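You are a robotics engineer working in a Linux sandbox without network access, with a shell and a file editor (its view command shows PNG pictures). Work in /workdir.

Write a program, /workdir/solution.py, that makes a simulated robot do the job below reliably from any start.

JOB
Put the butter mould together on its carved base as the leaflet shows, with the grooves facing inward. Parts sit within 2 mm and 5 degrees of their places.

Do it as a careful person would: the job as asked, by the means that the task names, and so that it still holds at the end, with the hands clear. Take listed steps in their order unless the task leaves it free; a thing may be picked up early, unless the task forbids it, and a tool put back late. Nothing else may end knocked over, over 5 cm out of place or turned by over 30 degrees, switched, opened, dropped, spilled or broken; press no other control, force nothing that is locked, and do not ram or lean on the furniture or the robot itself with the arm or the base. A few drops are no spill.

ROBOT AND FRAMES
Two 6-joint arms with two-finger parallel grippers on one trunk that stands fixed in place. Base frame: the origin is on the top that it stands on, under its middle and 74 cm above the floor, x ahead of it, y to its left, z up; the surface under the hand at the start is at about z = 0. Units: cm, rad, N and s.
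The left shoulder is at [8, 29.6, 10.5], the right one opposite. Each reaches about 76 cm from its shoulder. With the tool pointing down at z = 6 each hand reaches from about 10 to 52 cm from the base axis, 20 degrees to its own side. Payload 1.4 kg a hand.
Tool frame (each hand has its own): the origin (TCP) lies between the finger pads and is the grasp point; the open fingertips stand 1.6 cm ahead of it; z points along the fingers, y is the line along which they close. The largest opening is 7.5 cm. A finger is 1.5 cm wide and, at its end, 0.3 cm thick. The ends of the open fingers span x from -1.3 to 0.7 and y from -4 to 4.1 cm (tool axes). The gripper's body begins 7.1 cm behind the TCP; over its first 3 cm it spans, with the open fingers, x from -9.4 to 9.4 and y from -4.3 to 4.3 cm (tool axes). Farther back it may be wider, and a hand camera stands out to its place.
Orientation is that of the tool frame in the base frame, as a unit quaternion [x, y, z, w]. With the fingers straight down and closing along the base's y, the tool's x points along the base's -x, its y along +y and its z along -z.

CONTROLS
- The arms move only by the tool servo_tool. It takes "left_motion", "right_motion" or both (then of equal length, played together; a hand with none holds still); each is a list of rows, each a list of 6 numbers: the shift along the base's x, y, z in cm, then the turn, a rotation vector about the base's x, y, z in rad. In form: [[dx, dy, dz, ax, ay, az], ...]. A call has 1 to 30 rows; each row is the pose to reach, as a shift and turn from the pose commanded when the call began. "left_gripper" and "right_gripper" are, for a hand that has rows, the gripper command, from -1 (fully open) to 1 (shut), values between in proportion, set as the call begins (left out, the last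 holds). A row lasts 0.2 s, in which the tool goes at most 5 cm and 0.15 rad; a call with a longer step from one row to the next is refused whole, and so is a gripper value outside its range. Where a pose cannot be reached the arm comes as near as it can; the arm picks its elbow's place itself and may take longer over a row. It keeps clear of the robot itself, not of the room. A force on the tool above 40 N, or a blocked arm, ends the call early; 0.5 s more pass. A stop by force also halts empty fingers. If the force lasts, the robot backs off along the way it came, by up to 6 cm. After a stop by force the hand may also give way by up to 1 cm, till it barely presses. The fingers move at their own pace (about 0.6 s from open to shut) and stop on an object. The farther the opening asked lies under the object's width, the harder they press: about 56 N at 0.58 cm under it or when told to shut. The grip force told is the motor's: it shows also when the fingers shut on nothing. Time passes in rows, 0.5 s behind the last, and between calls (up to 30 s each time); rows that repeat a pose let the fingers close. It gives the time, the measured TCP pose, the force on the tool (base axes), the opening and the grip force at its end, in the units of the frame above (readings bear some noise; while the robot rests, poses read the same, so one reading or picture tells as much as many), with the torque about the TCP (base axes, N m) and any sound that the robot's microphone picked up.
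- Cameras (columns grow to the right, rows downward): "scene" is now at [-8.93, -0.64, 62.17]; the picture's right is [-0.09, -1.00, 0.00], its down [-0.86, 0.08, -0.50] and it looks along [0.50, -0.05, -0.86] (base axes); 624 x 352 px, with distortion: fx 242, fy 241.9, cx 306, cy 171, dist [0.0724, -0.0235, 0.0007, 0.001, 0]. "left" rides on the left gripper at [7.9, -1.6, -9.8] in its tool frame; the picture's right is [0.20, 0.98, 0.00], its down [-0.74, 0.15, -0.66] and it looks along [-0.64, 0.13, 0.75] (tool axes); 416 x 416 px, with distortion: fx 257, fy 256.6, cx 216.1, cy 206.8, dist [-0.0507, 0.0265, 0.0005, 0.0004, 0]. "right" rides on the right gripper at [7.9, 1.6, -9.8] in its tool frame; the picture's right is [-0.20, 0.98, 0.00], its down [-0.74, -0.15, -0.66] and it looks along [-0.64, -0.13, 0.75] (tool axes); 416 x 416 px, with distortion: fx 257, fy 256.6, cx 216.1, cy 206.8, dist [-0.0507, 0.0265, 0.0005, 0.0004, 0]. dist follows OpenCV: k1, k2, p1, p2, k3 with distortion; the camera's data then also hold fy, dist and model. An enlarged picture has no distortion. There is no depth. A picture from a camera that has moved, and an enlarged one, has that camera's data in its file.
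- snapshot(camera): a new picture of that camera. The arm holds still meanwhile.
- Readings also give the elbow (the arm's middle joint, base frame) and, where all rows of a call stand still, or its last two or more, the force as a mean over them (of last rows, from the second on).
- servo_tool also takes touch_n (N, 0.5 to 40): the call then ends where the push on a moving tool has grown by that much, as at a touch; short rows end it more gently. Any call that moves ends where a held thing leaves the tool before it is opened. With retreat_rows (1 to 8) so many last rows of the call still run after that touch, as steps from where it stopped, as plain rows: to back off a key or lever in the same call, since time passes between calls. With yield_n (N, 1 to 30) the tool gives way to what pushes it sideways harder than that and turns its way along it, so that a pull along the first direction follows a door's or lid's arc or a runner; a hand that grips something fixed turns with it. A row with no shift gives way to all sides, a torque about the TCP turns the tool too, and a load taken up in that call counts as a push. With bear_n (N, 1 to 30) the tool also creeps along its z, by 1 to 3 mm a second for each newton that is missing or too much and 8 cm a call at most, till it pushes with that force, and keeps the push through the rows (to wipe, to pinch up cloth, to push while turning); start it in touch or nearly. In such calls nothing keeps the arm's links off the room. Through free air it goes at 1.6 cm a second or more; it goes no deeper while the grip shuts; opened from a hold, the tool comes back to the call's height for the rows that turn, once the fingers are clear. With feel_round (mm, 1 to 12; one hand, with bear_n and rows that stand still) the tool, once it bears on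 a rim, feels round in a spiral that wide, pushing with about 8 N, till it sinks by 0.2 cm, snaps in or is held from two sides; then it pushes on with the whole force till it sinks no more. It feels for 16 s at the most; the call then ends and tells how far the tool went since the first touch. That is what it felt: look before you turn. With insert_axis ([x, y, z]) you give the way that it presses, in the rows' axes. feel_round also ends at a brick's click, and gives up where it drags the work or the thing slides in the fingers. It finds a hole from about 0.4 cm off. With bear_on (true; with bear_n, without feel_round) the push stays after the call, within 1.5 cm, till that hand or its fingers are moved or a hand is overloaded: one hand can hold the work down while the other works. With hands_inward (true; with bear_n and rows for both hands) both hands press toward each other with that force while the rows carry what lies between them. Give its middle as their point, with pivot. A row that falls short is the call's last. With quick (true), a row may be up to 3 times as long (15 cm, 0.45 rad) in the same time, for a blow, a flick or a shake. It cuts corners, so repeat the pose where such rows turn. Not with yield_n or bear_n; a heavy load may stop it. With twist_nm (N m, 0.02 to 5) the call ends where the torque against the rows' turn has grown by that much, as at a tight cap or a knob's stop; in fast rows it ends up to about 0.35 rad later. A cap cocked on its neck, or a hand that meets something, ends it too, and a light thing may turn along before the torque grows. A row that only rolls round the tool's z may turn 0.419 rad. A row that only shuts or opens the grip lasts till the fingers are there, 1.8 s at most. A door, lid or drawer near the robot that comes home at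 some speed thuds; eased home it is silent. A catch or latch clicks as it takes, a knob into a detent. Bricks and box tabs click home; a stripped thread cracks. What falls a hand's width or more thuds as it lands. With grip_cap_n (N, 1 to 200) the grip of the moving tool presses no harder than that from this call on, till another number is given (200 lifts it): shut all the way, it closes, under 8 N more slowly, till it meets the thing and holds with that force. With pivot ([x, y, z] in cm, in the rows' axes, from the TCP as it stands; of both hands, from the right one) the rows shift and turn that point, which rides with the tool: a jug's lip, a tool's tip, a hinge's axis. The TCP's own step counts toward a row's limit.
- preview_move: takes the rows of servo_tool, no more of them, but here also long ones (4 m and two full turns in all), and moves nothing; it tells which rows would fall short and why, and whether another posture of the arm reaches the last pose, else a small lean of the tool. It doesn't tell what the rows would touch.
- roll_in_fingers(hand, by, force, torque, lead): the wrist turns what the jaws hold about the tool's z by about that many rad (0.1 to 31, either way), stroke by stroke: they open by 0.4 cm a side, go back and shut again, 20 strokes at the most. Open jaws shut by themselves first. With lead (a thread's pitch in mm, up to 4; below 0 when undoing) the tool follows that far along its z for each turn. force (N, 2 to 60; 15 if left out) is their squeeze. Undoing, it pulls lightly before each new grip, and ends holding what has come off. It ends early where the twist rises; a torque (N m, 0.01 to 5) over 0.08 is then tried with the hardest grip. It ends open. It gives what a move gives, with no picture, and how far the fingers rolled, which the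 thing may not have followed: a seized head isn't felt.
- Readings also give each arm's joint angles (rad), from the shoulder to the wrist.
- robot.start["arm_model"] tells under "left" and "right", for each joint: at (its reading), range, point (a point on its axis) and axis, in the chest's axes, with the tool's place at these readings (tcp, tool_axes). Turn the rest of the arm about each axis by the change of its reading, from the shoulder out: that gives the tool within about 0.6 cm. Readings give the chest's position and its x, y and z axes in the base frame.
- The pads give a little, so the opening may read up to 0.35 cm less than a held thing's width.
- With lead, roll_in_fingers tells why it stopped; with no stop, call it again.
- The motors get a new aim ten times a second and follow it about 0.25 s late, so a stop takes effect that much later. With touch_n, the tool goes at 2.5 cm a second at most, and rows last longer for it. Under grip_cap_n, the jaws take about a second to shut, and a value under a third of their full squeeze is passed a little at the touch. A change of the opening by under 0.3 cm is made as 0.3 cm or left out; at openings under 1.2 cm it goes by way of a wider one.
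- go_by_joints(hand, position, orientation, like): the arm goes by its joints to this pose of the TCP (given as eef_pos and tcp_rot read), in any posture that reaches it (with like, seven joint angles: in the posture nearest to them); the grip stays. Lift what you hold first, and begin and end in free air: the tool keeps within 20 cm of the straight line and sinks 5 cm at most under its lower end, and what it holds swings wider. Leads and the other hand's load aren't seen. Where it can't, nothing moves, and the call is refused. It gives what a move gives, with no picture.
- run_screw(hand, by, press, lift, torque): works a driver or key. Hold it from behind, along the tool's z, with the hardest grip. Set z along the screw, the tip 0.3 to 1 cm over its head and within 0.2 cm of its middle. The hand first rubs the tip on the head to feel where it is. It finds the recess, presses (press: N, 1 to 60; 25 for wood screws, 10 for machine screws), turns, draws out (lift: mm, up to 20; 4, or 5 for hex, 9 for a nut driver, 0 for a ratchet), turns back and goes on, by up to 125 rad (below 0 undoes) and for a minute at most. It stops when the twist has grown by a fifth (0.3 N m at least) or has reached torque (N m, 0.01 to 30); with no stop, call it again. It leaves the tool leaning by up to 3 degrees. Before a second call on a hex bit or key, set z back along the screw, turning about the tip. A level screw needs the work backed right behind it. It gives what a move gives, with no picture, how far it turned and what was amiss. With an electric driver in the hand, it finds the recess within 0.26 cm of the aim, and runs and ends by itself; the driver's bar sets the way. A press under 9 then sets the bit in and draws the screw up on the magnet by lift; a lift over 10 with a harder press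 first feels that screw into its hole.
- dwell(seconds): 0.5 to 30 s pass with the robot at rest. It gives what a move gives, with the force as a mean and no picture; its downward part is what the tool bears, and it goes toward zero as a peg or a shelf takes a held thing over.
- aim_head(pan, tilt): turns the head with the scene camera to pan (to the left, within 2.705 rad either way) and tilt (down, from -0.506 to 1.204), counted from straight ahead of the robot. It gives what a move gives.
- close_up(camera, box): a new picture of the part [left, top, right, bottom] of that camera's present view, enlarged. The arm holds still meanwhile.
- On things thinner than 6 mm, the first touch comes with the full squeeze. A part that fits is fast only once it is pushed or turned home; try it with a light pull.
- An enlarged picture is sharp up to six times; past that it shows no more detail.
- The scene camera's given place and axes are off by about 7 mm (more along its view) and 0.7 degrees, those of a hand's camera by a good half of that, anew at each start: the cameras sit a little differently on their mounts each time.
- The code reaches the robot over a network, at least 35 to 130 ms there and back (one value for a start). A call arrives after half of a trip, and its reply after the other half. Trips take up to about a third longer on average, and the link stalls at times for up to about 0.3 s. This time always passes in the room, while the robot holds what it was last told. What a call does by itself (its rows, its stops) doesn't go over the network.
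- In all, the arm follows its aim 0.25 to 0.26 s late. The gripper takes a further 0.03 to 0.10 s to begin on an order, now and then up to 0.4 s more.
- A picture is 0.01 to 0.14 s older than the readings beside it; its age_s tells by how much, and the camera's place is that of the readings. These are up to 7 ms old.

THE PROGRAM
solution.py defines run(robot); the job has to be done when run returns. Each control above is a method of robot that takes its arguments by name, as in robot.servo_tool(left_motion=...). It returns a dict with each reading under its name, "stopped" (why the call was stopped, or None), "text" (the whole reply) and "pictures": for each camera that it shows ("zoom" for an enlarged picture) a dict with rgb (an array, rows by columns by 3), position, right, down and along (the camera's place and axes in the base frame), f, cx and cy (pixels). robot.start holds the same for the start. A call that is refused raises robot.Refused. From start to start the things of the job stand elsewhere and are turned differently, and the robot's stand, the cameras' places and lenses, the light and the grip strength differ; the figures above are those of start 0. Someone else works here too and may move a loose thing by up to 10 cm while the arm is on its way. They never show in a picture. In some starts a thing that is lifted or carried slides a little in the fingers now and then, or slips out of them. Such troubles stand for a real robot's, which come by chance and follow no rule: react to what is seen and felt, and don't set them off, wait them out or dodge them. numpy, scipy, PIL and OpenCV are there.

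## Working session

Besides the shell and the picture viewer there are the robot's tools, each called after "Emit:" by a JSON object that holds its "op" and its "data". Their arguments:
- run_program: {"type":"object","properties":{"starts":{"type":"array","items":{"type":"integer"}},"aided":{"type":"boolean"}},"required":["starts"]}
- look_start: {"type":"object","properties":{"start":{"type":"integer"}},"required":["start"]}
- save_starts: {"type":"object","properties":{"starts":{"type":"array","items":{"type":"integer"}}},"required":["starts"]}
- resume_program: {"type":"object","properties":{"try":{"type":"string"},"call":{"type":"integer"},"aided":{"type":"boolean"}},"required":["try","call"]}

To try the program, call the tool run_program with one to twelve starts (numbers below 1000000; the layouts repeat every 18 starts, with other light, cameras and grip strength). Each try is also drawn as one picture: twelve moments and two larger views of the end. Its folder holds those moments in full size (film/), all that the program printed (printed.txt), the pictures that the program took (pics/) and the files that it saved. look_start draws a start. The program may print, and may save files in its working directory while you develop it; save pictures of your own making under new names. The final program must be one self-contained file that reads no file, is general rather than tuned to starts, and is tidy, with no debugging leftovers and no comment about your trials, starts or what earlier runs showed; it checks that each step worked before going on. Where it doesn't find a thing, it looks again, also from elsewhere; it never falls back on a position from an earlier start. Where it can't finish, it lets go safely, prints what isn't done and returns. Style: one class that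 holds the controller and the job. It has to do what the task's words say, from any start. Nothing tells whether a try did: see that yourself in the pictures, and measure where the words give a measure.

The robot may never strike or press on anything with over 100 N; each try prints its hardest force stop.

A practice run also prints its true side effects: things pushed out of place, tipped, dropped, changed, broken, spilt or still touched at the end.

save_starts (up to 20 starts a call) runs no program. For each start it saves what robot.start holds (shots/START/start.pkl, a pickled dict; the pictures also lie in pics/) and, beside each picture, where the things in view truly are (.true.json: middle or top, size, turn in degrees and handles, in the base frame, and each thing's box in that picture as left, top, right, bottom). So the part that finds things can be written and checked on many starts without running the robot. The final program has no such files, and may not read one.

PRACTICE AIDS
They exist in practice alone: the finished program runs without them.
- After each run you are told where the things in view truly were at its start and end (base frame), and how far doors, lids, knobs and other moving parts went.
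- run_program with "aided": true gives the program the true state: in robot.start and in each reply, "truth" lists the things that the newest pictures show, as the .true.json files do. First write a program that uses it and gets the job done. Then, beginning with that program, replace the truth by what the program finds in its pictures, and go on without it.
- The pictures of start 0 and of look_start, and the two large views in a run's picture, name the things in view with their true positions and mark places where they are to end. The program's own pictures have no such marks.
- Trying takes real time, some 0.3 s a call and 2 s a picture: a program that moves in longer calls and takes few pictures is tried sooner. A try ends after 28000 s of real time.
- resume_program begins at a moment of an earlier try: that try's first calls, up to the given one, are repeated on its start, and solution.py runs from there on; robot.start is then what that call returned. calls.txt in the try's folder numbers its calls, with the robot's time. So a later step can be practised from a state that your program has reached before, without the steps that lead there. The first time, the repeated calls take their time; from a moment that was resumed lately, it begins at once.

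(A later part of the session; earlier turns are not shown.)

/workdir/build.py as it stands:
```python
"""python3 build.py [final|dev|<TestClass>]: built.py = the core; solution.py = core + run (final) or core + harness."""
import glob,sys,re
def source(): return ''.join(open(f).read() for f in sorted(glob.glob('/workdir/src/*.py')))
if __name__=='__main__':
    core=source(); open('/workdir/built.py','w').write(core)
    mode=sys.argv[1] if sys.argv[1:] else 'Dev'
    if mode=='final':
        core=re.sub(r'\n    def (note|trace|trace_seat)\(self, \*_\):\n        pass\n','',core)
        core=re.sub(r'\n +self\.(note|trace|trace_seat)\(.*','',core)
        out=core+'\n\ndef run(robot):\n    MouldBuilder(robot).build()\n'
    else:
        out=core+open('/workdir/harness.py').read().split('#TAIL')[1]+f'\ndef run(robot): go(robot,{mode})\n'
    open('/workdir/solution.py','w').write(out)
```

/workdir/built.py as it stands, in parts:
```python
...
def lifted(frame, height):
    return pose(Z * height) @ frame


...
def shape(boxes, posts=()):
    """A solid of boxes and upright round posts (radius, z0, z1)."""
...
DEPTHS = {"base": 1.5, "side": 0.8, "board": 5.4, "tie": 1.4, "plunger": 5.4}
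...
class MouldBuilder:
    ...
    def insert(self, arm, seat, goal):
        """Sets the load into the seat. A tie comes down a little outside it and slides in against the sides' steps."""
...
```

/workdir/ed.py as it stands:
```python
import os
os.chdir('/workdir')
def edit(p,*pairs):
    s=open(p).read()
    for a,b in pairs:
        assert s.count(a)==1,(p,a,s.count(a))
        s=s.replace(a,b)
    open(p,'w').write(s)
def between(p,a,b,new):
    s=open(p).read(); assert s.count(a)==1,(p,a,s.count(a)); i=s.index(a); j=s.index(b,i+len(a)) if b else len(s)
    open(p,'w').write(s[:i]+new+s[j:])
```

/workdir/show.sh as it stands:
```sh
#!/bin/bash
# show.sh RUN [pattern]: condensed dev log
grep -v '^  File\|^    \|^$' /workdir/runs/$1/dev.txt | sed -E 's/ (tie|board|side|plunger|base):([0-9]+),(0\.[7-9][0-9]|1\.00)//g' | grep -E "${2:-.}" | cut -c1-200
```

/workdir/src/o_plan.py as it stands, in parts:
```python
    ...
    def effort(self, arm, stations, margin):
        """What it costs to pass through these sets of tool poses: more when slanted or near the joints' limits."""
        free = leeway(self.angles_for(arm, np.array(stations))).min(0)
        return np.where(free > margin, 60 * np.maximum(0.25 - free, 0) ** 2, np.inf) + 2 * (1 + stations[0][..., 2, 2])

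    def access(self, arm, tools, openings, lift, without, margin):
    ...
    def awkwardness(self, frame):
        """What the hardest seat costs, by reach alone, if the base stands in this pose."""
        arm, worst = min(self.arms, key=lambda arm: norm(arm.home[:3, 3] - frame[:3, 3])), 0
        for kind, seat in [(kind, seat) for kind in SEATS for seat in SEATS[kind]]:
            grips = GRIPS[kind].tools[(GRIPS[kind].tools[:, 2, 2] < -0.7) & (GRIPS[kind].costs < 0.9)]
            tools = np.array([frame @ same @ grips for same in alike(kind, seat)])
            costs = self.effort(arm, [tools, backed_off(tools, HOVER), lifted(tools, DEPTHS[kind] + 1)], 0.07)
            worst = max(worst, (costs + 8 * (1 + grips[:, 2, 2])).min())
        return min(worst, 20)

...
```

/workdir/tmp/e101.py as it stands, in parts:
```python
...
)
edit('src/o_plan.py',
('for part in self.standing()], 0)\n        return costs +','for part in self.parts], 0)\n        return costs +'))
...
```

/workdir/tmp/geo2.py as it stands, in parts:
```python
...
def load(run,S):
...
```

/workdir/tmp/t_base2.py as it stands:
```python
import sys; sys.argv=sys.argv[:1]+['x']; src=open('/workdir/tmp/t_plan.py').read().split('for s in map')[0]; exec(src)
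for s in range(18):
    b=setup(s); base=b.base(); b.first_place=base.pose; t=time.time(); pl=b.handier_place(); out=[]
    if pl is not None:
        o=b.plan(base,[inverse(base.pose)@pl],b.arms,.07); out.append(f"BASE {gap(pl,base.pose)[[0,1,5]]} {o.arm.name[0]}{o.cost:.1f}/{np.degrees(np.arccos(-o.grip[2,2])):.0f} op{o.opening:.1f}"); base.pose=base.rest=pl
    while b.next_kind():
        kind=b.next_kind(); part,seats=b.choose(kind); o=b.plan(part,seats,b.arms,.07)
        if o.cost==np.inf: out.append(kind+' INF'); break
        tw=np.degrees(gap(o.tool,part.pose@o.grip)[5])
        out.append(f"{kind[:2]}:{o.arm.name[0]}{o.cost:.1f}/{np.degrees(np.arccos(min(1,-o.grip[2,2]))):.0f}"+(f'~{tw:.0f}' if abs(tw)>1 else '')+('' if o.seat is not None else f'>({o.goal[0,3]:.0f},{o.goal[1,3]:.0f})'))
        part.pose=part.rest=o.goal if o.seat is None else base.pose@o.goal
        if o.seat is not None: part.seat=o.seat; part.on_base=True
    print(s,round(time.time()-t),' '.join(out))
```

```bash
cd /workdir && cat > tmp/e102.py <<'EOF'
import sys; sys.path.insert(0,'/workdir')
from ed import *
edit('src/o_plan.py',
('''        return np.where(free > margin, 60 * np.maximum(0.25 - free, 0) ** 2, np.inf) + 2 * (1 + stations[0][..., 2, 2])
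''','''        costs = 60 * np.maximum(0.25 - free, 0) ** 2 + 200 * np.maximum(margin - free, 0) + 2 * (1 + stations[0][..., 2, 2])
        return np.where(free > 0.005, costs, np.inf)
'''),
('lifted(tools, DEPTHS[kind] + 1)], 0.07)','lifted(tools, DEPTHS[kind] + 1)], 0.1)'))
EOF
python3 tmp/e102.py; timeout 550 python3 tmp/t_base2.py
```

```text
{'base': 36, 'side': 274, 'board': 517, 'tie': 744, 'plunger': 778}
0 19 si:r0.0/0 si:r0.1/7 bo:r0.4/15 bo:r0.5/7 ti:r1.2/8 ti:r10.3/38~-55 pl:r0.5/15
1 17 si:l0.9/22 si:l8.3/30>(44,50) si:l0.3/7 bo:l0.1/7 bo:l0.1/7 ti:l0.9/0 ti:l1.0/8 pl:l2.5/38
2 16 si:r0.0/0 si:r0.1/0 bo:r0.1/7 bo:r0.7/8 ti:r1.0/8 ti:r6.3/23~-20 pl:r0.7/15
3 20 si:r0.1/0 si:r0.1/8 bo:r0.2/7 bo:r1.6/22 ti:r8.1/38~20 ti:r12.0/45>(14,-2) ti:r0.9/0 pl:r0.9/15
4 16 si:r0.0/0 si:r0.0/0 bo:r0.1/7 bo:r0.5/15 ti:r0.9/0 ti:r3.3/38 pl:r0.5/15
5 17 si:r0.6/15 si:r0.8/8 bo:r0.4/15 bo:r1.6/30 ti:r1.0/8 ti:r16.5/45~40>(53,-42) ti:r1.7/23 pl:l3.3/38
6 19 si:r0.0/0 si:r2.4/7 bo:r0.4/7 bo:r0.7/7 ti:r1.0/0 ti:r10.1/22~-55 pl:l0.9/23
7 17 BASE [ 0.    2.   -0.17] l0.8/0 op7.0 si:l0.9/22 si:l11.7/30>(16,-10) si:l0.5/8 bo:l0.3/7 bo:l1.7/15 ti:l1.0/7 ti:l1.8/22 pl:l0.4/15
8 16 BASE [-1.8  -3.12  0.17] r0.9/8 op7.0 si:r0.1/7 si:r0.4/15 bo:r0.4/7 bo:r1.7/15 ti:r1.7/23 ti:r1.8/23 pl:r0.5/15
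9 20 si:r0.0/0 si:r1.6/22 bo:r0.4/15 bo:r0.4/15 ti:r1.1/8 ti:r1.6/15 pl:r0.7/15
10 18 si:r0.0/0 si:r0.0/0 bo:r0.1/7 bo:r0.2/7 ti:r1.2/0 ti:r1.9/23 pl:r0.9/22
11 16 si:r0.0/0 si:r0.2/8 bo:r0.1/7 bo:r6.0/30~-20 ti:r1.0/7 ti:r3.5/38 pl:r0.4/15
12 15 si:l1.8/30 si:l5.4/0~20 bo:l0.2/7 bo:l0.9/22 ti:l1.0/7 ti:l1.7/23 pl:l2.5/38
13 17 si:r0.0/0 si:r0.0/0 bo:r0.5/7 bo:r5.6/22 ti:r1.6/8 ti:r2.8/30 pl:r0.6/15
14 18 BASE [-1.8  -3.12  0.35] r0.8/0 op7.0 si:r0.1/7 si:r0.1/8 bo:r0.1/7 bo:r1.0/22 ti:r1.7/22 ti:r8.2/38~20 pl:r0.4/15
15 16 si:r0.0/0 si:r0.1/7 bo:r0.1/7 bo:r0.4/15 ti:r2.8/30 ti:r11.0/52>(12,11) ti:r1.0/8 pl:r0.4/15
16 11 si:l1.6/30 si:l7.3/0~40 bo:l0.4/15 bo:l0.8/15 ti:l1.5/15 ti:l1.7/7 pl:l1.6/30
17 13 BASE [-1.   -1.73  0.35] r0.9/8 op7.0 si:r0.1/7 si:r5.3/23~20 bo:r0.3/7 bo:r2.5/38 ti:r1.8/23 ti:r13.4/45>(40,-40) ti:r1.8/23 pl:r0.4/15
```

```bash
cd /workdir && python3 build.py Drop
```

```text
(no output)
```

Emit:
{"op": "run_program", "data": {"starts": [13,4,9,1]}}

```text
start 13: the program ran to its end; ended at 708 s after 466 calls; force stops 0; side effects: none; picture: runs/017_start13/film.png
truly, at the start (base frame, cm): carved mould base middle [36.3, -24.2, 1.1], turned -176.0 degrees; grooved mould side middle [12.3, -15.1, 3.1], turned -43.0 degrees; mould end board middle [49.2, -33.6, 2.7], turned -33.0 degrees; brass tie middle [57.1, -19.1, 1.3], turned -22.0 degrees; grooved mould side middle [21.9, 1.0, 3.1], turned -38.0 degrees; mould end board middle [58.6, -35.2, 2.7], turned -30.0 degrees; brass tie middle [37.6, -2.7, 1.3], turned 46.0 degrees; butter plunger middle [25.6, 10.7, 4.2], turned -34.0 degrees; coarse salt crock middle [21.2, 45.3, 6.0], turned -30.0 degrees; butter mould leaflet middle [59.5, 6.0, 13.3],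 turned -46.0 degrees
truly, at the end (base frame, cm): carved mould base middle [36.3, -24.2, 1.1], turned -176.0 degrees; grooved mould side middle [36.1, -20.5, 4.5], turned -176.0 degrees; mould end board middle [30.5, -24.6, 4.9], turned 4.0 degrees; brass tie middle [28.9, -24.6, 7.1], turned 3.0 degrees; grooved mould side middle [36.6, -27.9, 4.5], turned 3.0 degrees; mould end board middle [42.1, -23.9, 4.9], turned 4.0 degrees; brass tie middle [43.7, -23.7, 7.1], turned 4.0 degrees; butter plunger middle [36.2, -24.2, 6.4], turned -176.0 degrees; coarse salt crock middle [21.2, 45.3, 6.0], turned -30.0 degrees
66 the side slipped out of the fingers
127 the board slipped out of the fingers
244 the board does not go in
322 the tie slipped out of the fingers
419 the plunger slipped out of the fingers
The butter mould is put together.
calls 467 real 637 cpu 59 seated 7

start 4: the program ran to its end; ended at 562 s after 386 calls; force stops 0; side effects: none; picture: runs/017_start4/film.png
truly, at the start (base frame, cm): carved mould base middle [30.3, -27.0, 1.1], turned 49.0 degrees; grooved mould side middle [15.1, -4.8, 3.1], turned -61.0 degrees; mould end board middle [43.8, -31.7, 2.7], turned -50.0 degrees; brass tie middle [40.7, -13.2, 1.3], turned 177.0 degrees; grooved mould side middle [20.9, 2.8, 3.1], turned -31.0 degrees; mould end board middle [50.1, -40.1, 2.7], turned -37.0 degrees; brass tie middle [65.6, -28.2, 1.3], turned -84.0 degrees; butter plunger middle [42.3, -0.3, 4.2], turned 149.0 degrees; coarse salt crock middle [21.2, 45.3, 6.0], turned -30.0 degrees; butter mould leaflet middle [53.7, 13.2, 13.3], turned -45.0 degrees
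truly, at the end (base frame, cm): carved mould base middle [30.3, -26.9, 1.1], turned 49.0 degrees; grooved mould side middle [27.6, -24.5, 4.5], turned -131.0 degrees; mould end board middle [26.5, -31.3, 4.9], turned -131.0 degrees; brass tie middle [35.2, -21.2, 7.1], turned 49.0 degrees; grooved mould side middle [33.1, -29.3, 4.5], turned 49.0 degrees; mould end board middle [34.1, -22.5, 4.9], turned -131.0 degrees; brass tie middle [25.4, -32.6, 7.1], turned -131.0 degrees; butter plunger middle [30.4, -27.0, 6.4], turned 49.0 degrees; coarse salt crock middle [21.2, 45.3, 6.0], turned -30.0 degrees
69 the side slipped out of the fingers
127 the board slipped out of the fingers
256 the tie slipped out of the fingers
341 the plunger slipped out of the fingers
The butter mould is put together.
calls 387 real 503 cpu 53 seated 7

start 9: the program ran to its end; ended at 829 s after 562 calls; force stops 0; side effects: none; picture: runs/017_start9/film.png
truly, at the start (base frame, cm): carved mould base middle [36.8, -3.8, 1.1], turned 146.0 degrees; grooved mould side middle [10.4, 2.0, 3.1], turned -51.0 degrees; mould end board middle [32.3, -30.7, 2.7], turned -30.0 degrees; brass tie middle [56.2, -33.2, 1.3], turned 77.0 degrees; grooved mould side middle [13.3, 5.8, 3.1], turned -45.0 degrees; mould end board middle [40.6, -33.6, 2.7], turned -5.0 degrees; brass tie middle [24.0, -10.2, 1.3], turned -172.0 degrees; butter plunger middle [21.6, 11.3, 4.2], turned -127.0 degrees; butter mould leaflet middle [49.9, 14.5, 13.3], turned -46.0 degrees; coarse salt crock middle [14.1, 52.3, 6.0], turned -30.0 degrees
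truly, at the end (base frame, cm): carved mould base middle [36.8, -3.8, 1.1], turned 146.0 degrees; grooved mould side middle [34.8, -6.9, 4.5], turned -34.0 degrees; mould end board middle [41.6, -7.1, 4.9], turned 146.0 degrees; brass tie middle [30.7, 0.3, 7.1], turned 146.0 degrees; grooved mould side middle [38.9, -0.8, 4.5], turned 146.0 degrees; mould end board middle [32.0, -0.5, 4.9], turned -34.0 degrees; brass tie middle [42.9, -8.0, 7.1], turned 146.0 degrees; butter plunger middle [36.7, -3.8, 6.4], turned 146.0 degrees; coarse salt crock middle [14.1, 52.3, 6.0], turned -30.0 degrees; butter mould leaflet middle [49.9, 14.5, 13.3], turned -46.0 degrees
35 the side slipped out of the fingers
91 the side slipped out of the fingers
227 the board slipped out of the fingers
266 a board has been moved
392 the tie slipped out of the fingers
513 the plunger slipped out of the fingers
The butter mould is put together.
calls 563 real 696 cpu 79 seated 7

start 1: the program ran to its end; ended at 747 s after 565 calls; force stops 0; side effects: none; picture: runs/017_start1/film.png
truly, at the start (base frame, cm): carved mould base middle [30.2, 32.6, 1.1], turned -49.0 degrees; grooved mould side middle [53.7, 39.7, 3.1], turned -130.0 degrees; mould end board middle [26.6, 12.2, 2.7], turned -170.0 degrees; brass tie middle [31.6, 1.7, 1.3], turned -13.0 degrees; grooved mould side middle [58.8, 35.3, 3.1], turned -148.0 degrees; mould end board middle [25.1, -3.6, 2.7], turned -137.0 degrees; brass tie middle [44.7, 9.4, 1.3], turned 162.0 degrees; butter plunger middle [61.2, 24.0, 4.2], turned -140.0 degrees; glazed butter bowl middle [23.5, -43.3, 3.6], turned 135.0 degrees; butter mould leaflet middle [63.4, -0.9, 13.3], turned -136.0 degrees
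truly, at the end (base frame, cm): carved mould base middle [30.2, 32.6, 1.1], turned -49.0 degrees; grooved mould side middle [27.4, 30.2, 4.5], turned -49.0 degrees; mould end board middle [34.0, 28.2, 4.9], turned -49.0 degrees; brass tie middle [25.3, 38.3, 7.1], turned 131.0 degrees; grooved mould side middle [33.0, 35.1, 4.5], turned 131.0 degrees; mould end board middle [26.4, 37.0, 4.9], turned -49.0 degrees; brass tie middle [35.1, 27.0, 7.1], turned -49.0 degrees; butter plunger middle [30.1, 32.7, 6.4], turned 131.0 degrees; glazed butter bowl middle [23.5, -43.3, 3.6], turned 135.0 degrees
31 the side slipped out of the fingers
78 the left hand does not see the parts where they were
121 the left hand does not see the parts where they were
169 the left hand does not see the parts where they were
185 the left hand does not see the parts where they were
203 the left hand does not see the parts where they were
215 the left hand does not see the parts where they were
226 the left hand does not see the parts where they were
237 the left hand does not see the parts where they were
333 the board slipped out of the fingers
428 the tie slipped out of the fingers
517 the plunger slipped out of the fingers
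The butter mould is put together.
calls 566 real 663 cpu 76 seated 7
```

```bash
cd /workdir && ./show.sh 017_start1 | awk '$1>=28 && $1<=262' | cut -c1-210 | grep -v 'n=1.*seat \[.*\]$' | head -90
```

```text
29 47s TEST drop side 8.5
31 49s TROUBLE the side slipped out of the fingers
38 54s survey: base(29.3,32.4,1.1) board(25.8,11.9,2.7) board(24.4,-4.0,2.7) tie(30.9,1.4,1.3) tie(44.0,9.2,1.3) plunger(60.6,24.0,4.2) side(58.1,35.3,3.1) side(48.5,40.8,0.7)T90
38 54s plan side at [58.06 35.27] n=1 left cost 13.7 slant 30 twist 0 pad [0. 0. 5.] -> rest [15.5 11.5 -0. ]
38 54s plan side at [50.93 38.89] n=1 left cost 15.9 slant 90 twist 0 pad [-4.    0.22  3.1 ] -> rest [ 27.49 -21.85   8.  ]
38 54s plan side at [50.93 38.89] n=1 left cost 18.9 slant 90 twist 0 pad [-4.    0.22  3.1 ] -> rest [46.22 53.58  8.  ]
42 62s   look3 l sw=0.13 hand[0.6 -1.1 3.0 | 0.15 0.17 -0.30] st=1.4
45 66s   look4 l sw=0.14 hand[-0.5 1.2 -3.2 | 0.09 0.16 -0.15] st=1.1 side:56,0.58
48 72s at grip [0.0 -0.8 0.4 | 0.01 -0.06 -0.18] F [0.5, -0.1, 1.1] w 3.36
55 81s   look5 l sw=0.15 hand[0.0 -2.5 1.3 | 0.55 -1.05 0.21] st=1.8 load[-0.3 0.3 0.0 | -0.02 0.19 -0.08]
59 87s   look6 l sw=0.00 hand[-1.8 -0.3 -0.3 | -0.11 0.04 0.07] st=0.9 load[-0.5 -0.3 -0.4 | -0.13 -0.44 0.46]
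62 91s   look7 l sw=0.00 hand[-0.1 -0.4 -0.1 | -0.06 0.02 -0.10] st=0.5 load[-0.1 -0.1 -0.2 | -0.10 -0.09 0.17]
62 91s hover seen [1.0 1.3 -0.1 | 0.10 -0.10 -0.09] F [0.2, -0.9, -0.8] w 1.36
63 96s entered [-0.7 -0.3 0.7 | -0.24 0.11 -0.01] F [0.1, 0.0, -0.4] w 1.36
66 98s   look8 l sw=0.00 hand[-0.2 -0.0 0.2 | -0.05 -0.02 0.01] st=0.5 load[-0.1 -0.1 0.1 | 0.40 -0.18 0.06]
66 98s down seen [-0.6 0.1 1.6 | 0.10 0.31 -0.25] F [-0.2, 1.1, 0.7] w 1.36
70 100s   look9 l sw=0.00 hand[0.5 0.1 -0.2 | -0.06 -0.01 -0.05] st=0.6
70 100s seat side 283 0.96 [-0.6 -0.4 0.5 | -0.11 0.16 0.05]
70 100s plan side at [50.97 38.94] n=1 left cost 26.1 slant 90 twist 0 pad [-4.    0.22  3.1 ] -> rest [ 31.89 -12.4    8.  ]
75 108s   look10 l sw=0.16 hand[0.8 -0.8 -0.8 | -0.05 -0.10 -0.02] st=0.4
75 108s plan side at [50.9  38.95] n=1 left cost 19.3 slant 90 twist 0 pad [-4.    0.22  3.1 ] -> rest [50.61 52.77  8.  ]
78 111s   look11 l sw=0.16 hand[0.0 0.0 0.0 | -0.00 -0.00 0.00] st=0.0 side:161,0.00
78 111s   look12 l sw=0.26 hand[0.0 0.0 0.0 | 0.00 -0.00 0.00] st=0.0 side:161,0.00
78 111s TROUBLE the left hand does not see the parts where they were
87 118s survey: base(29.4,32.3,1.1) board(25.8,11.9,2.7) board(24.5,-4.0,2.7) tie(30.9,1.4,1.3) tie(44.0,9.2,1.3) plunger(60.7,24.0,4.2) side(32.2,34.7,4.6)S side(52.9,35.9,0.7)T90
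87 118s plan side at [55.35 34.01] n=1 left cost 16.2 slant 90 twist 0 pad [-4.    0.22  3.1 ] -> rest [50.51 51.82  8.  ]
91 124s   look13 l sw=0.56 hand[-9.6 -0.0 10.6 | -1.57 -3.08 -0.18] st=1.8
91 124s plan side at [55.46 34.03] n=1 left cost 16.0 slant 90 twist 0 pad [-4.    0.22  3.1 ] -> rest [52.32 53.55  8.  ]
94 128s   look14 l sw=0.15 hand[-0.2 3.0 -2.6 | -0.36 0.48 -0.21] st=1.5 side:103,0.58
94 128s   look15 l sw=0.25 hand[-0.2 3.0 -2.6 | -0.36 0.48 -0.21] st=1.5 side:103,0.58
97 134s at grip [0.9 0.5 1.3 | 0.38 0.02 -0.23] F [-0.8, -0.5, -0.2] w 7.34
99 138s plan side at [55.2 34. ] n=1 left cost 10.6 slant 90 twist -0 pad [-4.    0.22  3.1 ] -> rest [51.69 53.7   8.  ]
105 145s   look16 l sw=0.21 hand[-5.4 9.6 -0.7 | 0.43 -2.88 -0.53] st=2.7 side:274,0.45 load[1.1 0.2 -1.2 | -0.06 0.75 0.01]
105 145s   look17 l sw=-1.00 hand[-4.9 8.4 -0.4 | 1.13 -2.56 -0.42] st=2.3 side:307,0.68 load[1.3 0.2 -1.4 | -0.09 0.46 0.11]
108 149s   look18 l sw=0.16 hand[-0.6 -0.7 1.8 | 0.51 -0.38 -0.10] st=0.9 load[0.5 -0.0 -0.2 | 0.16 0.16 0.19]
111 153s put down [0.9 0.1 0.9 | -0.27 -0.12 -0.20] F [1.2, 2.0, 3.0] w 6.15
114 155s   look19 l sw=0.14 hand[-0.7 -0.9 -2.4 | 0.17 -0.15 -0.05] st=1.2 side:198,0.69
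114 155s   look20 l sw=0.24 hand[-0.7 -0.9 -2.4 | 0.17 -0.15 -0.05] st=1.2 side:198,0.69
121 167s   look21 l sw=0.18 hand[0.0 -0.1 1.9 | -0.04 -0.28 0.05] st=0.3 side:46,0.48
121 167s   look22 l sw=0.28 hand[0.0 -0.1 1.9 | -0.04 -0.28 0.05] st=0.3 side:46,0.48
121 167s TROUBLE the left hand does not see the parts where they were
129 170s seat side 317 0.94 [-0.7 -4.4 1.5 | 0.02 0.81 -0.55]
129 170s seat side 317 0.94 [-0.7 -4.4 1.5 | 0.02 0.81 -0.55]
129 170s survey: base(29.2,32.1,1.1) board(26.0,12.1,2.7) board(24.6,-3.8,2.7) tie(31.0,1.5,1.3) tie(44.1,9.3,1.3) plunger(60.9,24.0,4.2) side(32.4,34.8,4.6) side(49.3,51.4,8.0)T90
129 170s plan side at [32.43 34.81] n=2 left cost 0.0 slant 0 twist 0 pad [0. 0. 5.] -> seat [ 0.  -3.7  1.4]
134 177s   look23 l sw=0.45 hand[-8.7 -6.0 0.3 | -1.80 -5.17 -0.13] st=2.5
134 177s plan side at [32.36 34.73] n=2 left cost 0.1 slant 7 twist 0 pad [0. 0. 5.] -> seat [ 0.  -3.7  1.4]
138 181s   look24 l sw=0.00 hand[-0.4 1.0 -0.9 | 0.01 0.02 -0.18] st=1.2
141 188s at grip [-0.1 0.6 -0.5 | -0.06 0.07 -0.22] F [0.3, -1.1, 0.4] w 3.35
143 190s plan side at [32.16 34.71] n=2 left cost 0.1 slant 7 twist 0 pad [-0.  0.  5.] -> seat [ 0.  -3.7  1.4]
148 193s   look25 l sw=0.00 hand[2.1 1.3 1.5 | -0.12 -0.32 0.22] st=1.6 load[-2.5 0.1 0.4 | -0.12 0.17 0.11]
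152 199s   look26 l sw=0.00 hand[-2.1 -0.1 -1.5 | -0.15 0.17 -0.08] st=1.4 load[-0.3 0.0 -1.2 | -0.38 0.27 0.04]
155 204s   look27 l sw=0.00 hand[-0.1 0.0 -0.3 | 0.01 0.01 -0.01] st=0.4 tie:15,0.67 load[0.0 0.0 -0.4 | -0.07 0.05 -0.01]
155 204s hover seen [0.2 0.8 -1.0 | 0.06 0.03 -0.02] F [0.4, -0.2, -2.1] w 1.35
156 209s entered [-0.0 0.0 0.6 | -0.02 0.24 0.23] F [-0.1, -0.5, -0.9] w 1.35
159 210s   look28 l sw=0.00 hand[-0.0 -0.0 0.1 | -0.08 -0.04 -0.06] st=0.6 load[-0.0 0.1 0.3 | -0.01 0.04 0.03]
159 210s down seen [-0.1 0.0 1.0 | -0.00 0.03 0.03] F [-0.3, 0.5, -0.3] w 1.35
163 213s   look29 l sw=0.00 hand[0.8 -0.4 0.2 | -0.06 -0.02 0.02] st=0.8
163 213s seat side 276 0.96 [-0.0 0.0 0.6 | -0.22 0.23 -0.05]
169 221s   look30 l sw=0.17 hand[2.0 -2.1 -0.5 | -0.27 -0.24 -0.48] st=0.6 side:35,0.25
169 221s   look31 l sw=0.27 hand[2.0 -2.1 -0.5 | -0.27 -0.24 -0.48] st=0.6 side:35,0.25
169 221s TROUBLE the left hand does not see the parts where they were
177 224s survey: base(29.4,32.3,1.1) board(25.9,11.9,2.7) board(24.5,-4.0,2.7) tie(31.0,1.4,1.3) tie(44.0,9.1,1.3) plunger(60.7,24.0,4.2) side(32.2,34.7,4.5)S side(49.0,51.2,8.0)T90
181 230s   look32 l sw=0.55 hand[-10.2 9.7 17.8 | 0.51 -1.94 1.31] st=1.1 side:19,0.59
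181 230s   look33 l sw=0.65 hand[-10.2 9.7 17.8 | 0.51 -1.94 1.31] st=1.1 side:19,0.59
185 235s   look34 l sw=0.19 hand[-1.4 -0.1 -1.4 | -0.64 -0.74 0.12] st=0.8 side:53,0.29
185 235s   look35 l sw=0.29 hand[-1.4 -0.1 -1.4 | -0.64 -0.74 0.12] st=0.8 side:53,0.29
185 235s TROUBLE the left hand does not see the parts where they were
195 241s survey: base(29.4,32.3,1.1) board(25.9,11.9,2.7) board(24.5,-4.0,2.7) tie(31.0,1.3,1.3) tie(44.1,9.1,1.3) plunger(60.8,24.0,4.2) side(32.2,34.7,4.5)S side(49.0,51.2,8.0)T90
199 247s   look36 l sw=0.55 hand[-7.4 10.5 -0.3 | 0.11 0.24 1.19] st=0.6 
203 251s   look37 l sw=0.28 hand[-18.3 -18.1 6.1 | 0.61 -0.15 -0.73] st=2.2 side:39,0.15
203 251s   look38 l sw=0.38 hand[-18.3 -18.1 6.1 | 0.61 -0.15 -0.73] st=2.2 side:39,0.15
203 251s TROUBLE the left hand does not see the parts where they were
211 256s survey: base(29.4,32.3,1.1) board(25.9,11.9,2.7) board(24.5,-4.0,2.7) tie(31.0,1.3,1.3) tie(44.1,9.1,1.3) plunger(60.7,24.0,4.2) side(32.2,34.7,4.5)S side(49.1,51.2,8.0)T90
215 262s   look39 l sw=0.53 hand[-5.0 -1.0 3.3 | 0.15 -0.69 0.17] st=0.5 side:71,0.18
215 262s   look40 l sw=0.63 hand[-5.0 -1.0 3.3 | 0.15 -0.69 0.17] st=0.5 side:71,0.18
215 262s TROUBLE the left hand does not see the parts where they were
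222 265s survey: base(29.4,32.3,1.1) board(25.9,11.9,2.7) board(24.5,-4.0,2.7) tie(31.0,1.3,1.3) tie(44.1,9.1,1.3) plunger(60.8,24.0,4.2) side(32.2,34.7,4.5)S side(49.0,51.2,8.0)T90
226 271s   look41 l sw=0.56 hand[-0.5 1.8 0.2 | 0.06 -0.03 0.17] st=0.1 side:42,0.12
226 271s   look42 l sw=0.66 hand[-0.5 1.8 0.2 | 0.06 -0.03 0.17] st=0.1 side:42,0.14
226 271s TROUBLE the left hand does not see the parts where they were
233 274s survey: base(29.4,32.3,1.1) board(25.9,11.9,2.7) board(24.5,-4.0,2.7) tie(31.0,1.3,1.3) tie(44.1,9.1,1.3) plunger(60.7,24.0,4.2) side(32.2,34.7,4.5)S side(49.1,51.2,8.0)T90
237 280s   look43 l sw=0.55 hand[-7.1 9.9 -0.9 | 0.13 0.34 1.12] st=0.6 side:21,0.04
237 280s   look44 l sw=0.65 hand[-7.1 9.9 -0.9 | 0.13 0.34 1.12] st=0.6 side:21,0.04
237 280s TROUBLE the left hand does not see the parts where they were
245 283s survey: base(29.4,32.3,1.1) board(25.9,11.9,2.7) board(24.5,-4.0,2.7) tie(31.0,1.3,1.3) tie(44.1,9.1,1.3) plunger(60.8,24.0,4.2) side(32.2,34.7,4.5)S side(49.1,51.2,8.0)T90
245 283s plan side at [51.24 53.43] n=1 left cost 10.1 slant 38 twist 0 pad [0. 0. 5.] -> rest [40.5 49.  -0. ]
249 288s   look45 l sw=0.52 hand[-1.0 8.3 7.1 | -1.82 -2.87 0.22] st=1.6
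253 294s   look46 l sw=0.21 hand[-10.4 -2.3 6.8 | 0.38 0.55 -0.11] st=2.0 side:62,0.63
253 294s   look47 l sw=0.31 hand[-10.4 -2.3 6.8 | 0.38 0.55 -0.11] st=2.0 side:62,0.63
```

```bash
cd /workdir && cat mont.py | head -20; python3 - <<'EOF'
import cv2,numpy as np
d='/workdir/runs/017_start1/'
ims=[cv2.imread(d+f'look{k:03d}.jpg')[:832,:832] for k in (10,11,19,21,34,43)]
ims=[cv2.resize(i,(520,520),interpolation=cv2.INTER_AREA) for i in ims]
cv2.imwrite('/workdir/tmp/m.jpg',np.vstack([np.hstack(ims[:3]),np.hstack(ims[3:])]))
EOF
```

```text
import sys
from PIL import Image
def mont(files, cols, out, scale=1.0):
    ims=[Image.open(f).convert('RGB') if isinstance(f,str) else Image.fromarray(f) for f in files]
    ims=[i.resize((int(i.width*scale),int(i.height*scale)),Image.LANCZOS) for i in ims]
    w=max(i.width for i in ims);h=max(i.height for i in ims)
    rows=(len(ims)+cols-1)//cols
    M=Image.new('RGB',(w*cols,h*rows))
    for k,i in enumerate(ims): M.paste(i,((k%cols)*w,(k//cols)*h))
    M.save(out)
if __name__=='__main__':
    mont(sys.argv[4:],int(sys.argv[2]),sys.argv[1],float(sys.argv[3]))
```

View /workdir/tmp/m.jpg

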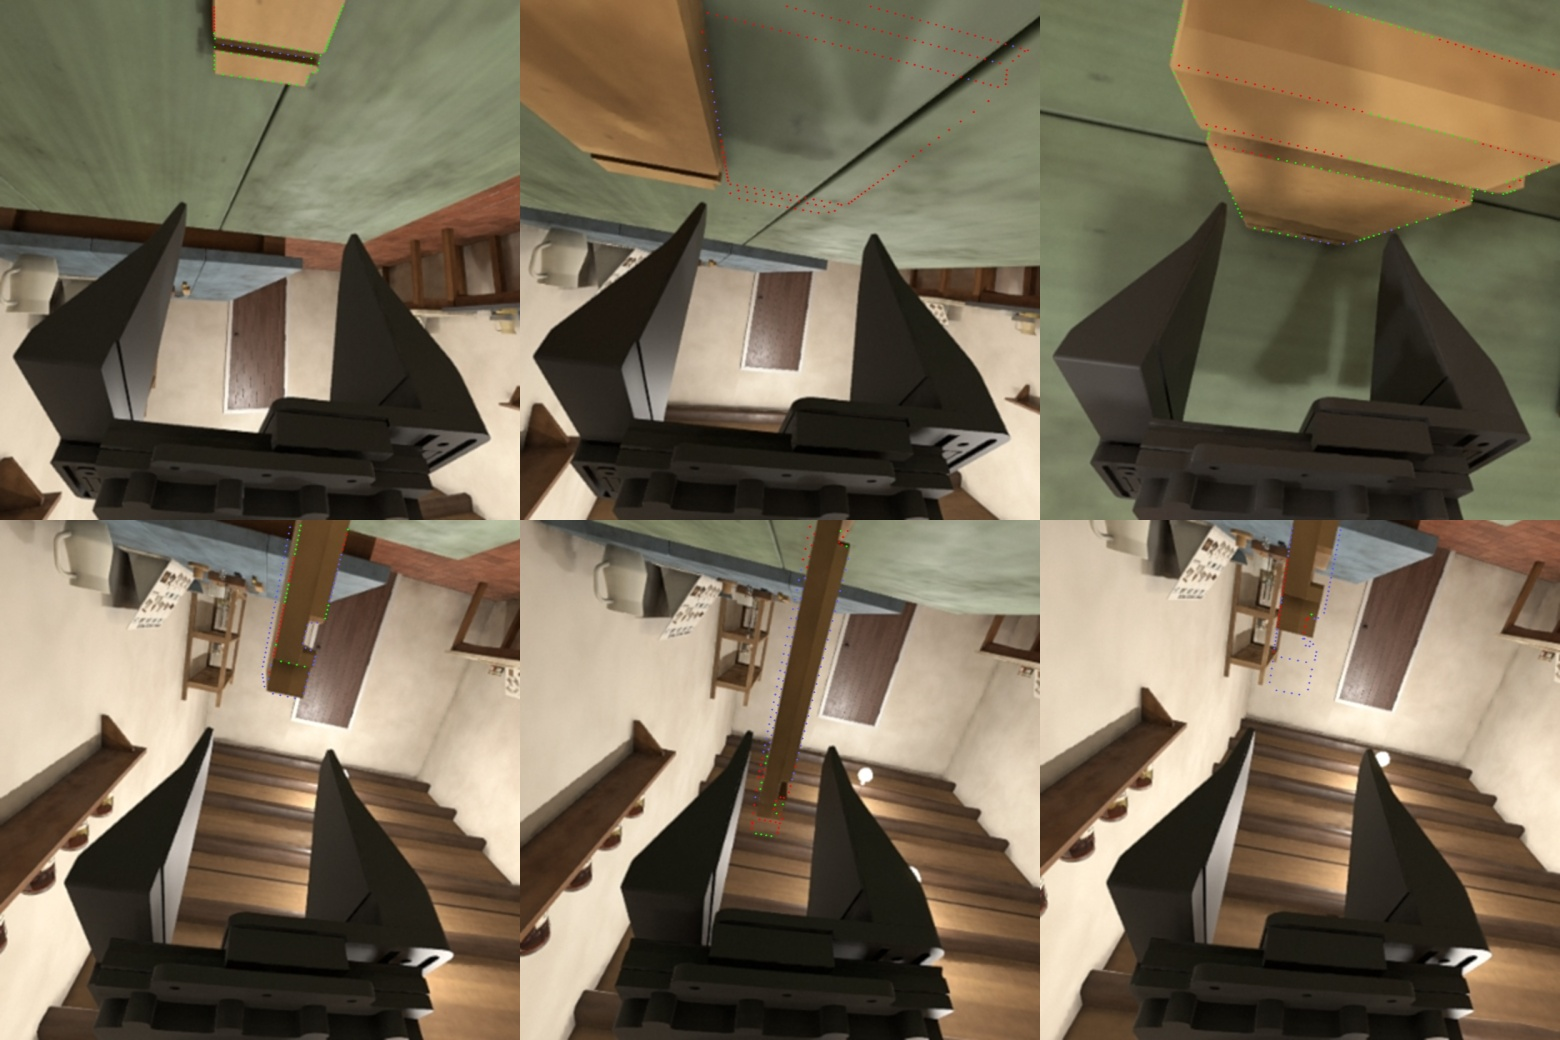

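```bash
cd /workdir && ./show.sh 017_start9 | awk '$1>=222 && $1<=300' | cut -c1-200 | grep -v 'n=1.*seat \[.*\]$' | head -32; echo; ./show.sh 017_start13 | awk '$1>=125 && $1<=275' | cut -c1-180 | grep -v 'look' | head -60
```

```text
224 344s TEST drop board 6.4
227 348s TROUBLE the board slipped out of the fingers
235 352s survey: base(36.5,-2.6,1.1) plunger(21.3,12.6,4.2) board(31.7,0.5,4.9)S tie(23.7,-9.2,1.3) tie(55.9,-32.2,1.3) side(34.4,-5.7,4.6)S side(38.6,0.5,4.6)S board(29.1,-37.6,3.4)T90
235 352s plan board at [ 27.85 -40.06] n=1 right cost 8.8 slant 60 twist 0 pad [0.  0.  4.4] -> rest [ 45.5 -51.   -0. ]
239 359s   look36 r sw=0.00 hand[0.9 -1.1 0.9 | -0.07 -0.13 0.02] st=0.7
239 359s plan board at [ 27.73 -39.84] n=1 right cost 9.0 slant 60 twist 0 pad [0.  0.  4.4] -> rest [ 47.5 -52.   -0. ]
242 363s   look37 r sw=0.00 hand[-0.1 -0.0 -0.0 | 0.03 -0.07 0.01] st=0.2
245 369s at grip [0.6 0.3 0.3 | -0.06 0.05 0.09] F [0.3, 0.5, 0.0] w 2.81
247 372s plan board at [ 27.71 -39.77] n=1 right cost 8.6 slant 60 twist 0 pad [ 0.  -0.   4.4] -> rest [ 43.  -51.5  -0. ]
253 380s   look38 r sw=0.16 hand[-0.7 -0.7 -0.1 | -0.02 0.06 -0.10] st=0.2 board:82,0.09 load[0.9 -0.0 0.2 | -0.01 -0.12 -0.00]
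253 380s   look39 r sw=-1.00 hand[-0.1 -0.0 0.1 | -0.03 0.03 0.02] st=0.1 board:77,0.51 load[0.1 -0.0 -0.1 | -0.00 -0.14 -0.03]
256 383s   look40 r sw=0.19 hand[-0.0 -0.0 -0.0 | -0.00 0.00 -0.00] st=0.0 board:18,0.06 load[0.0 0.0 0.0 | 0.00 -0.01 0.00]
256 383s   look41 r sw=-1.00 hand[-0.0 -0.0 -0.0 | -0.00 0.00 -0.00] st=0.0  load[-0.0 -0.0 -0.0 | -0.00 0.00 -0.00]
258 387s put down [-16.6 -6.5 40.0 | -2.09 7.63 0.26] F [-7.3, 3.7, 15.1] w 0.7
262 392s   look42 r sw=0.19 hand[0.0 0.0 0.0 | -0.00 0.00 0.00] st=0.0 
266 399s TROUBLE a board has been moved
274 402s seat side 205 0.98 [-0.3 -0.2 1.1 | 0.60 0.19 -0.26]
274 402s survey: base(36.5,-2.6,1.1) plunger(21.3,12.6,4.2) board(31.7,0.6,5.0)S tie(23.8,-9.2,1.3) tie(56.0,-32.1,1.3) side(34.4,-5.7,4.6)S side(38.6,0.5,4.5)S board(42.8,-58.3,0.4)T90
274 402s plan board at [ 41.17 -60.39] n=1 right cost 20.6 slant 90 twist 0 pad [-0.52  2.3   2.7 ] -> rest [ 7.4  -8.32  3.45]
278 408s   look43 r sw=0.20 hand[2.2 0.8 -1.7 | 0.52 0.25 0.26] st=0.9
278 408s plan board at [ 41.03 -60.3 ] n=1 right cost 20.3 slant 90 twist 0 pad [-0.52  2.3   2.7 ] -> rest [ 25.38 -28.22   3.45]
281 411s   look44 r sw=0.14 hand[-0.4 -0.7 -0.6 | -0.00 0.13 -0.07] st=0.3
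284 418s at grip [1.3 0.3 1.1 | -0.19 -0.20 -0.02] F [0.5, -0.4, 0.6] w 6.5
286 421s plan board at [ 40.99 -60.05] n=1 right cost 14.1 slant 90 twist 0 pad [-0.52  2.3   2.7 ] -> rest [ 28.16 -39.55   3.45]
292 429s   look45 r sw=0.14 hand[0.0 0.1 1.3 | 0.15 -0.22 -0.04] st=0.6 load[0.7 0.1 -0.2 | -0.13 0.13 -0.06]
295 432s   look46 r sw=0.13 hand[0.2 -0.4 -0.7 | 0.30 0.02 -0.00] st=0.6 load[0.0 -0.0 0.0 | 0.01 0.14 -0.05]
297 435s put down [-2.1 -1.0 1.6 | 0.20 0.35 -0.08] F [-0.7, -0.6, 3.4] w 5.27

127 195s TROUBLE the board slipped out of the fingers
133 198s survey: base(35.5,-23.7,1.1) tie(56.2,-18.3,1.3) board(58.0,-34.4,2.7) plunger(24.4,11.1,4.2) side(35.8,-27.5,4.5)S tie(36.5,-2.2,1.3) side(35.2,-20.1,4.6)S board(48.4,-33
133 198s plan board at [ 58.05 -34.44] n=1 right cost 13.4 slant 38 twist 0 pad [0.  0.  4.4] -> rest [12.5 -5.5 -0. ]
133 198s plan board at [ 58.05 -34.44] n=1 right cost 8.4 slant 30 twist -20 pad [0.  0.  4.4] -> seat [-5.8  0.   2.2]
133 198s plan board at [ 48.35 -32.95] n=1 right cost 7.0 slant 15 twist 0 pad [0.  0.  4.4] -> seat [5.8 0.  2.2]
133 198s plan board at [ 48.35 -32.95] n=1 right cost 1.3 slant 15 twist 0 pad [0.  0.  4.4] -> seat [-5.8  0.   2.2]
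133 198s plan board at [ 48.35 -32.95] n=1 right cost 1.3 slant 15 twist 0 pad [0.  0.  4.4] -> seat [-5.8  0.   2.2]
137 208s plan board at [ 48.38 -32.85] n=1 right cost 1.2 slant 15 twist 0 pad [0.  0.  4.4] -> seat [-5.8  0.   2.2]
143 218s at grip [-0.4 -0.9 -1.3 | -0.16 0.15 0.05] F [-0.8, 0.0, 0.3] w 2.82
145 220s plan board at [ 48.18 -33.02] n=1 right cost 1.0 slant 15 twist -0 pad [ 0.  -0.   4.4] -> seat [-5.8  0.   2.2]
157 235s hover seen [0.6 0.1 -0.5 | -0.22 -0.04 -0.19] F [-0.8, 1.1, -1.0] w 0.7
158 240s entered [0.1 0.8 1.0 | 0.26 -0.08 0.06] F [-1.5, -0.6, -0.7] w 0.7
164 246s down seen [0.8 -0.8 1.3 | 0.01 -0.80 -0.09] F [2.7, 0.9, 4.4] w 0.7
168 250s seat board 79 0.78 [0.1 -0.9 1.2 | 0.36 -0.60 0.25]
168 250s plan board at [ 58.08 -34.35] n=1 right cost 14.0 slant 38 twist 0 pad [0.  0.  4.4] -> rest [ 31. -47.  -0.]
174 260s plan board at [ 58.01 -34.5 ] n=1 right cost 13.2 slant 30 twist -40 pad [ 0.  -1.5  4.4] -> seat [5.8 0.  2.2]
181 278s at grip [-0.5 -0.3 -3.4 | 0.11 0.28 0.08] F [2.1, -0.2, 0.5] w 6.1
183 281s plan board at [ 57.16 -33.68] n=1 right cost 4.1 slant 30 twist 0 pad [ 0.  -1.5  4.4] -> seat [5.8 0.  2.2]
195 297s hover seen [-0.3 0.3 0.0 | -0.19 0.07 0.14] F [-0.5, -0.4, -0.5] w 0.7
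196 302s entered [-0.4 0.5 0.2 | 0.28 0.03 0.23] F [0.1, 0.5, 0.4] w 0.7
206 318s hover seen [0.4 0.0 0.4 | 0.10 -0.30 -0.10] F [4.3, -0.1, 1.3] w 0.7
207 323s entered [-0.7 -1.9 -0.9 | 0.10 0.21 -0.13] F [-4.4, 0.8, -2.7] w 0.7
216 337s hover seen [0.1 0.1 -0.6 | 0.07 0.09 -0.06] F [1.1, -0.1, 0.6] w 0.7
217 342s entered [0.2 1.7 0.3 | 0.29 -0.40 0.16] F [3.3, 0.2, 1.1] w 0.7
226 356s hover seen [0.0 2.2 2.3 | 0.15 -0.21 0.18] F [2.0, 0.6, 1.1] w 0.7
227 361s entered [0.5 -0.6 1.2 | 0.16 -0.02 0.15] F [-3.5, -0.2, -1.4] w 0.7
237 377s hover seen [-0.3 -0.6 -0.8 | 0.14 0.14 0.02] F [1.2, -0.3, 0.6] w 0.7
238 382s entered [-1.0 0.3 -0.2 | 0.06 0.08 -0.08] F [1.7, -0.9, 0.4] w 0.7
244 392s TROUBLE the board does not go in
253 399s survey: base(35.7,-23.8,1.1) tie(56.5,-18.4,1.3) board(18.5,-40.5,26.6)T10 plunger(24.3,11.1,4.2) side(35.8,-27.5,4.6)S tie(36.6,-2.2,1.3) side(35.2,-20.1,4.6)S board(29.8
253 399s plan board at [ 18.92 -40.76] n=1 right cost 13.7 slant 29 twist 0 pad [ 0.02 -2.25  4.25] -> rest [ 48.  -43.5  -0. ]
262 409s put down [-1.0 1.1 2.7 | -0.24 0.02 0.13] F [1.5, -0.9, 1.7] w 0.7
265 412s plan board at [ 47.94 -43.32] n=1 right cost 5.9 slant 15 twist 0 pad [ 0.  -1.5  4.4] -> seat [5.8 0.  2.2]
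271 422s plan board at [ 47.82 -43.42] n=1 right cost 3.3 slant 15 twist 0 pad [0.  0.  4.4] -> seat [5.8 0.  2.2]
```

```bash
cd /workdir && ./show.sh 017_start13 | awk '$1>=183 && $1<=207' | cut -c1-180; python3 - <<'EOF'
import cv2,numpy as np,pickle
d='/workdir/runs/017_start9/'
ims=[cv2.imread(d+f'look{k:03d}.jpg') for k in (38,39,40)]
ims=[cv2.resize(i,None,fx=.55,fy=.55,interpolation=cv2.INTER_AREA) for i in ims]
w=max(i.shape[1] for i in ims)
cv2.imwrite('/workdir/tmp/m.jpg',np.vstack([np.pad(i,((0,0),(0,w-i.shape[1]),(0,0))) for i in ims]))
log=pickle.load(open('/workdir/runs/017_start13/log.pkl','rb'))
for k in range(195,203):
    n,kw,r=log[k]
    if n=='servo_tool': print(k,len(kw['right_motion']),np.round(kw['right_motion'][-1],2),r['right_eef_pos'],r['right_force'],r['stopped'])
EOF
```

```text
183 281s plan board at [ 57.16 -33.68] n=1 right cost 4.1 slant 30 twist 0 pad [ 0.  -1.5  4.4] -> seat [5.8 0.  2.2]
188 286s   look28 r sw=0.14 hand[0.3 -0.5 1.3 | -0.07 -0.10 -0.34] st=0.7 load[5.9 -0.3 -4.7 | -0.15 -1.17 -0.24]
192 292s   look29 r sw=0.00 hand[0.4 -0.1 0.8 | 0.03 -0.19 -0.03] st=0.6 load[-0.0 -0.0 -0.0 | -0.02 -0.11 -0.07]
195 297s   look30 r sw=0.00 hand[-0.3 1.0 0.2 | 0.04 -0.07 0.09] st=0.8 load[-0.0 -0.0 0.3 | 0.01 0.10 -0.04]
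195 297s hover seen [-0.3 0.3 0.0 | -0.19 0.07 0.14] F [-0.5, -0.4, -0.5] w 0.7
196 302s entered [-0.4 0.5 0.2 | 0.28 0.03 0.23] F [0.1, 0.5, 0.4] w 0.7
206 318s   look31 r sw=0.00 hand[0.3 -0.8 -0.1 | -0.05 -0.10 -0.11] st=1.0 load[0.0 0.0 0.0 | -0.00 0.01 -0.02]
206 318s hover seen [0.4 0.0 0.4 | 0.10 -0.30 -0.10] F [4.3, -0.1, 1.3] w 0.7
207 323s entered [-0.7 -1.9 -0.9 | 0.10 0.21 -0.13] F [-4.4, 0.8, -2.7] w 0.7
196 21 [ 0.03 -0.09 -1.15  0.    0.   -0.  ] [41.93, -22.04, 11.77] [0.1, 0.5, 0.4] None
197 5 [-0.01 -0.01 -1.2   0.   -0.   -0.  ] [41.97, -22.04, 10.87] [0.4, 0.7, 0.4] None
198 5 [-0.01 -0.   -1.2   0.   -0.   -0.  ] [42.0, -22.08, 9.62] [0.7, 0.7, 0.0] None
199 5 [-0.01 -0.   -1.2   0.   -0.   -0.  ] [41.99, -22.09, 8.68] [2.1, 0.5, 2.3] None
200 6 [-0.01 -0.   -1.2   0.   -0.   -0.  ] [41.87, -21.95, 8.55] [-2.1, -1.4, 7.2] None
201 5 [-0.06  0.13  2.39  0.01 -0.02 -0.  ] [41.87, -21.96, 9.06] [-0.3, -0.2, -2.1] None
202 6 [ 0.03  0.01  3.88 -0.    0.    0.  ] [41.88, -21.9, 13.18] [-1.2, 0.4, -1.9] None
```

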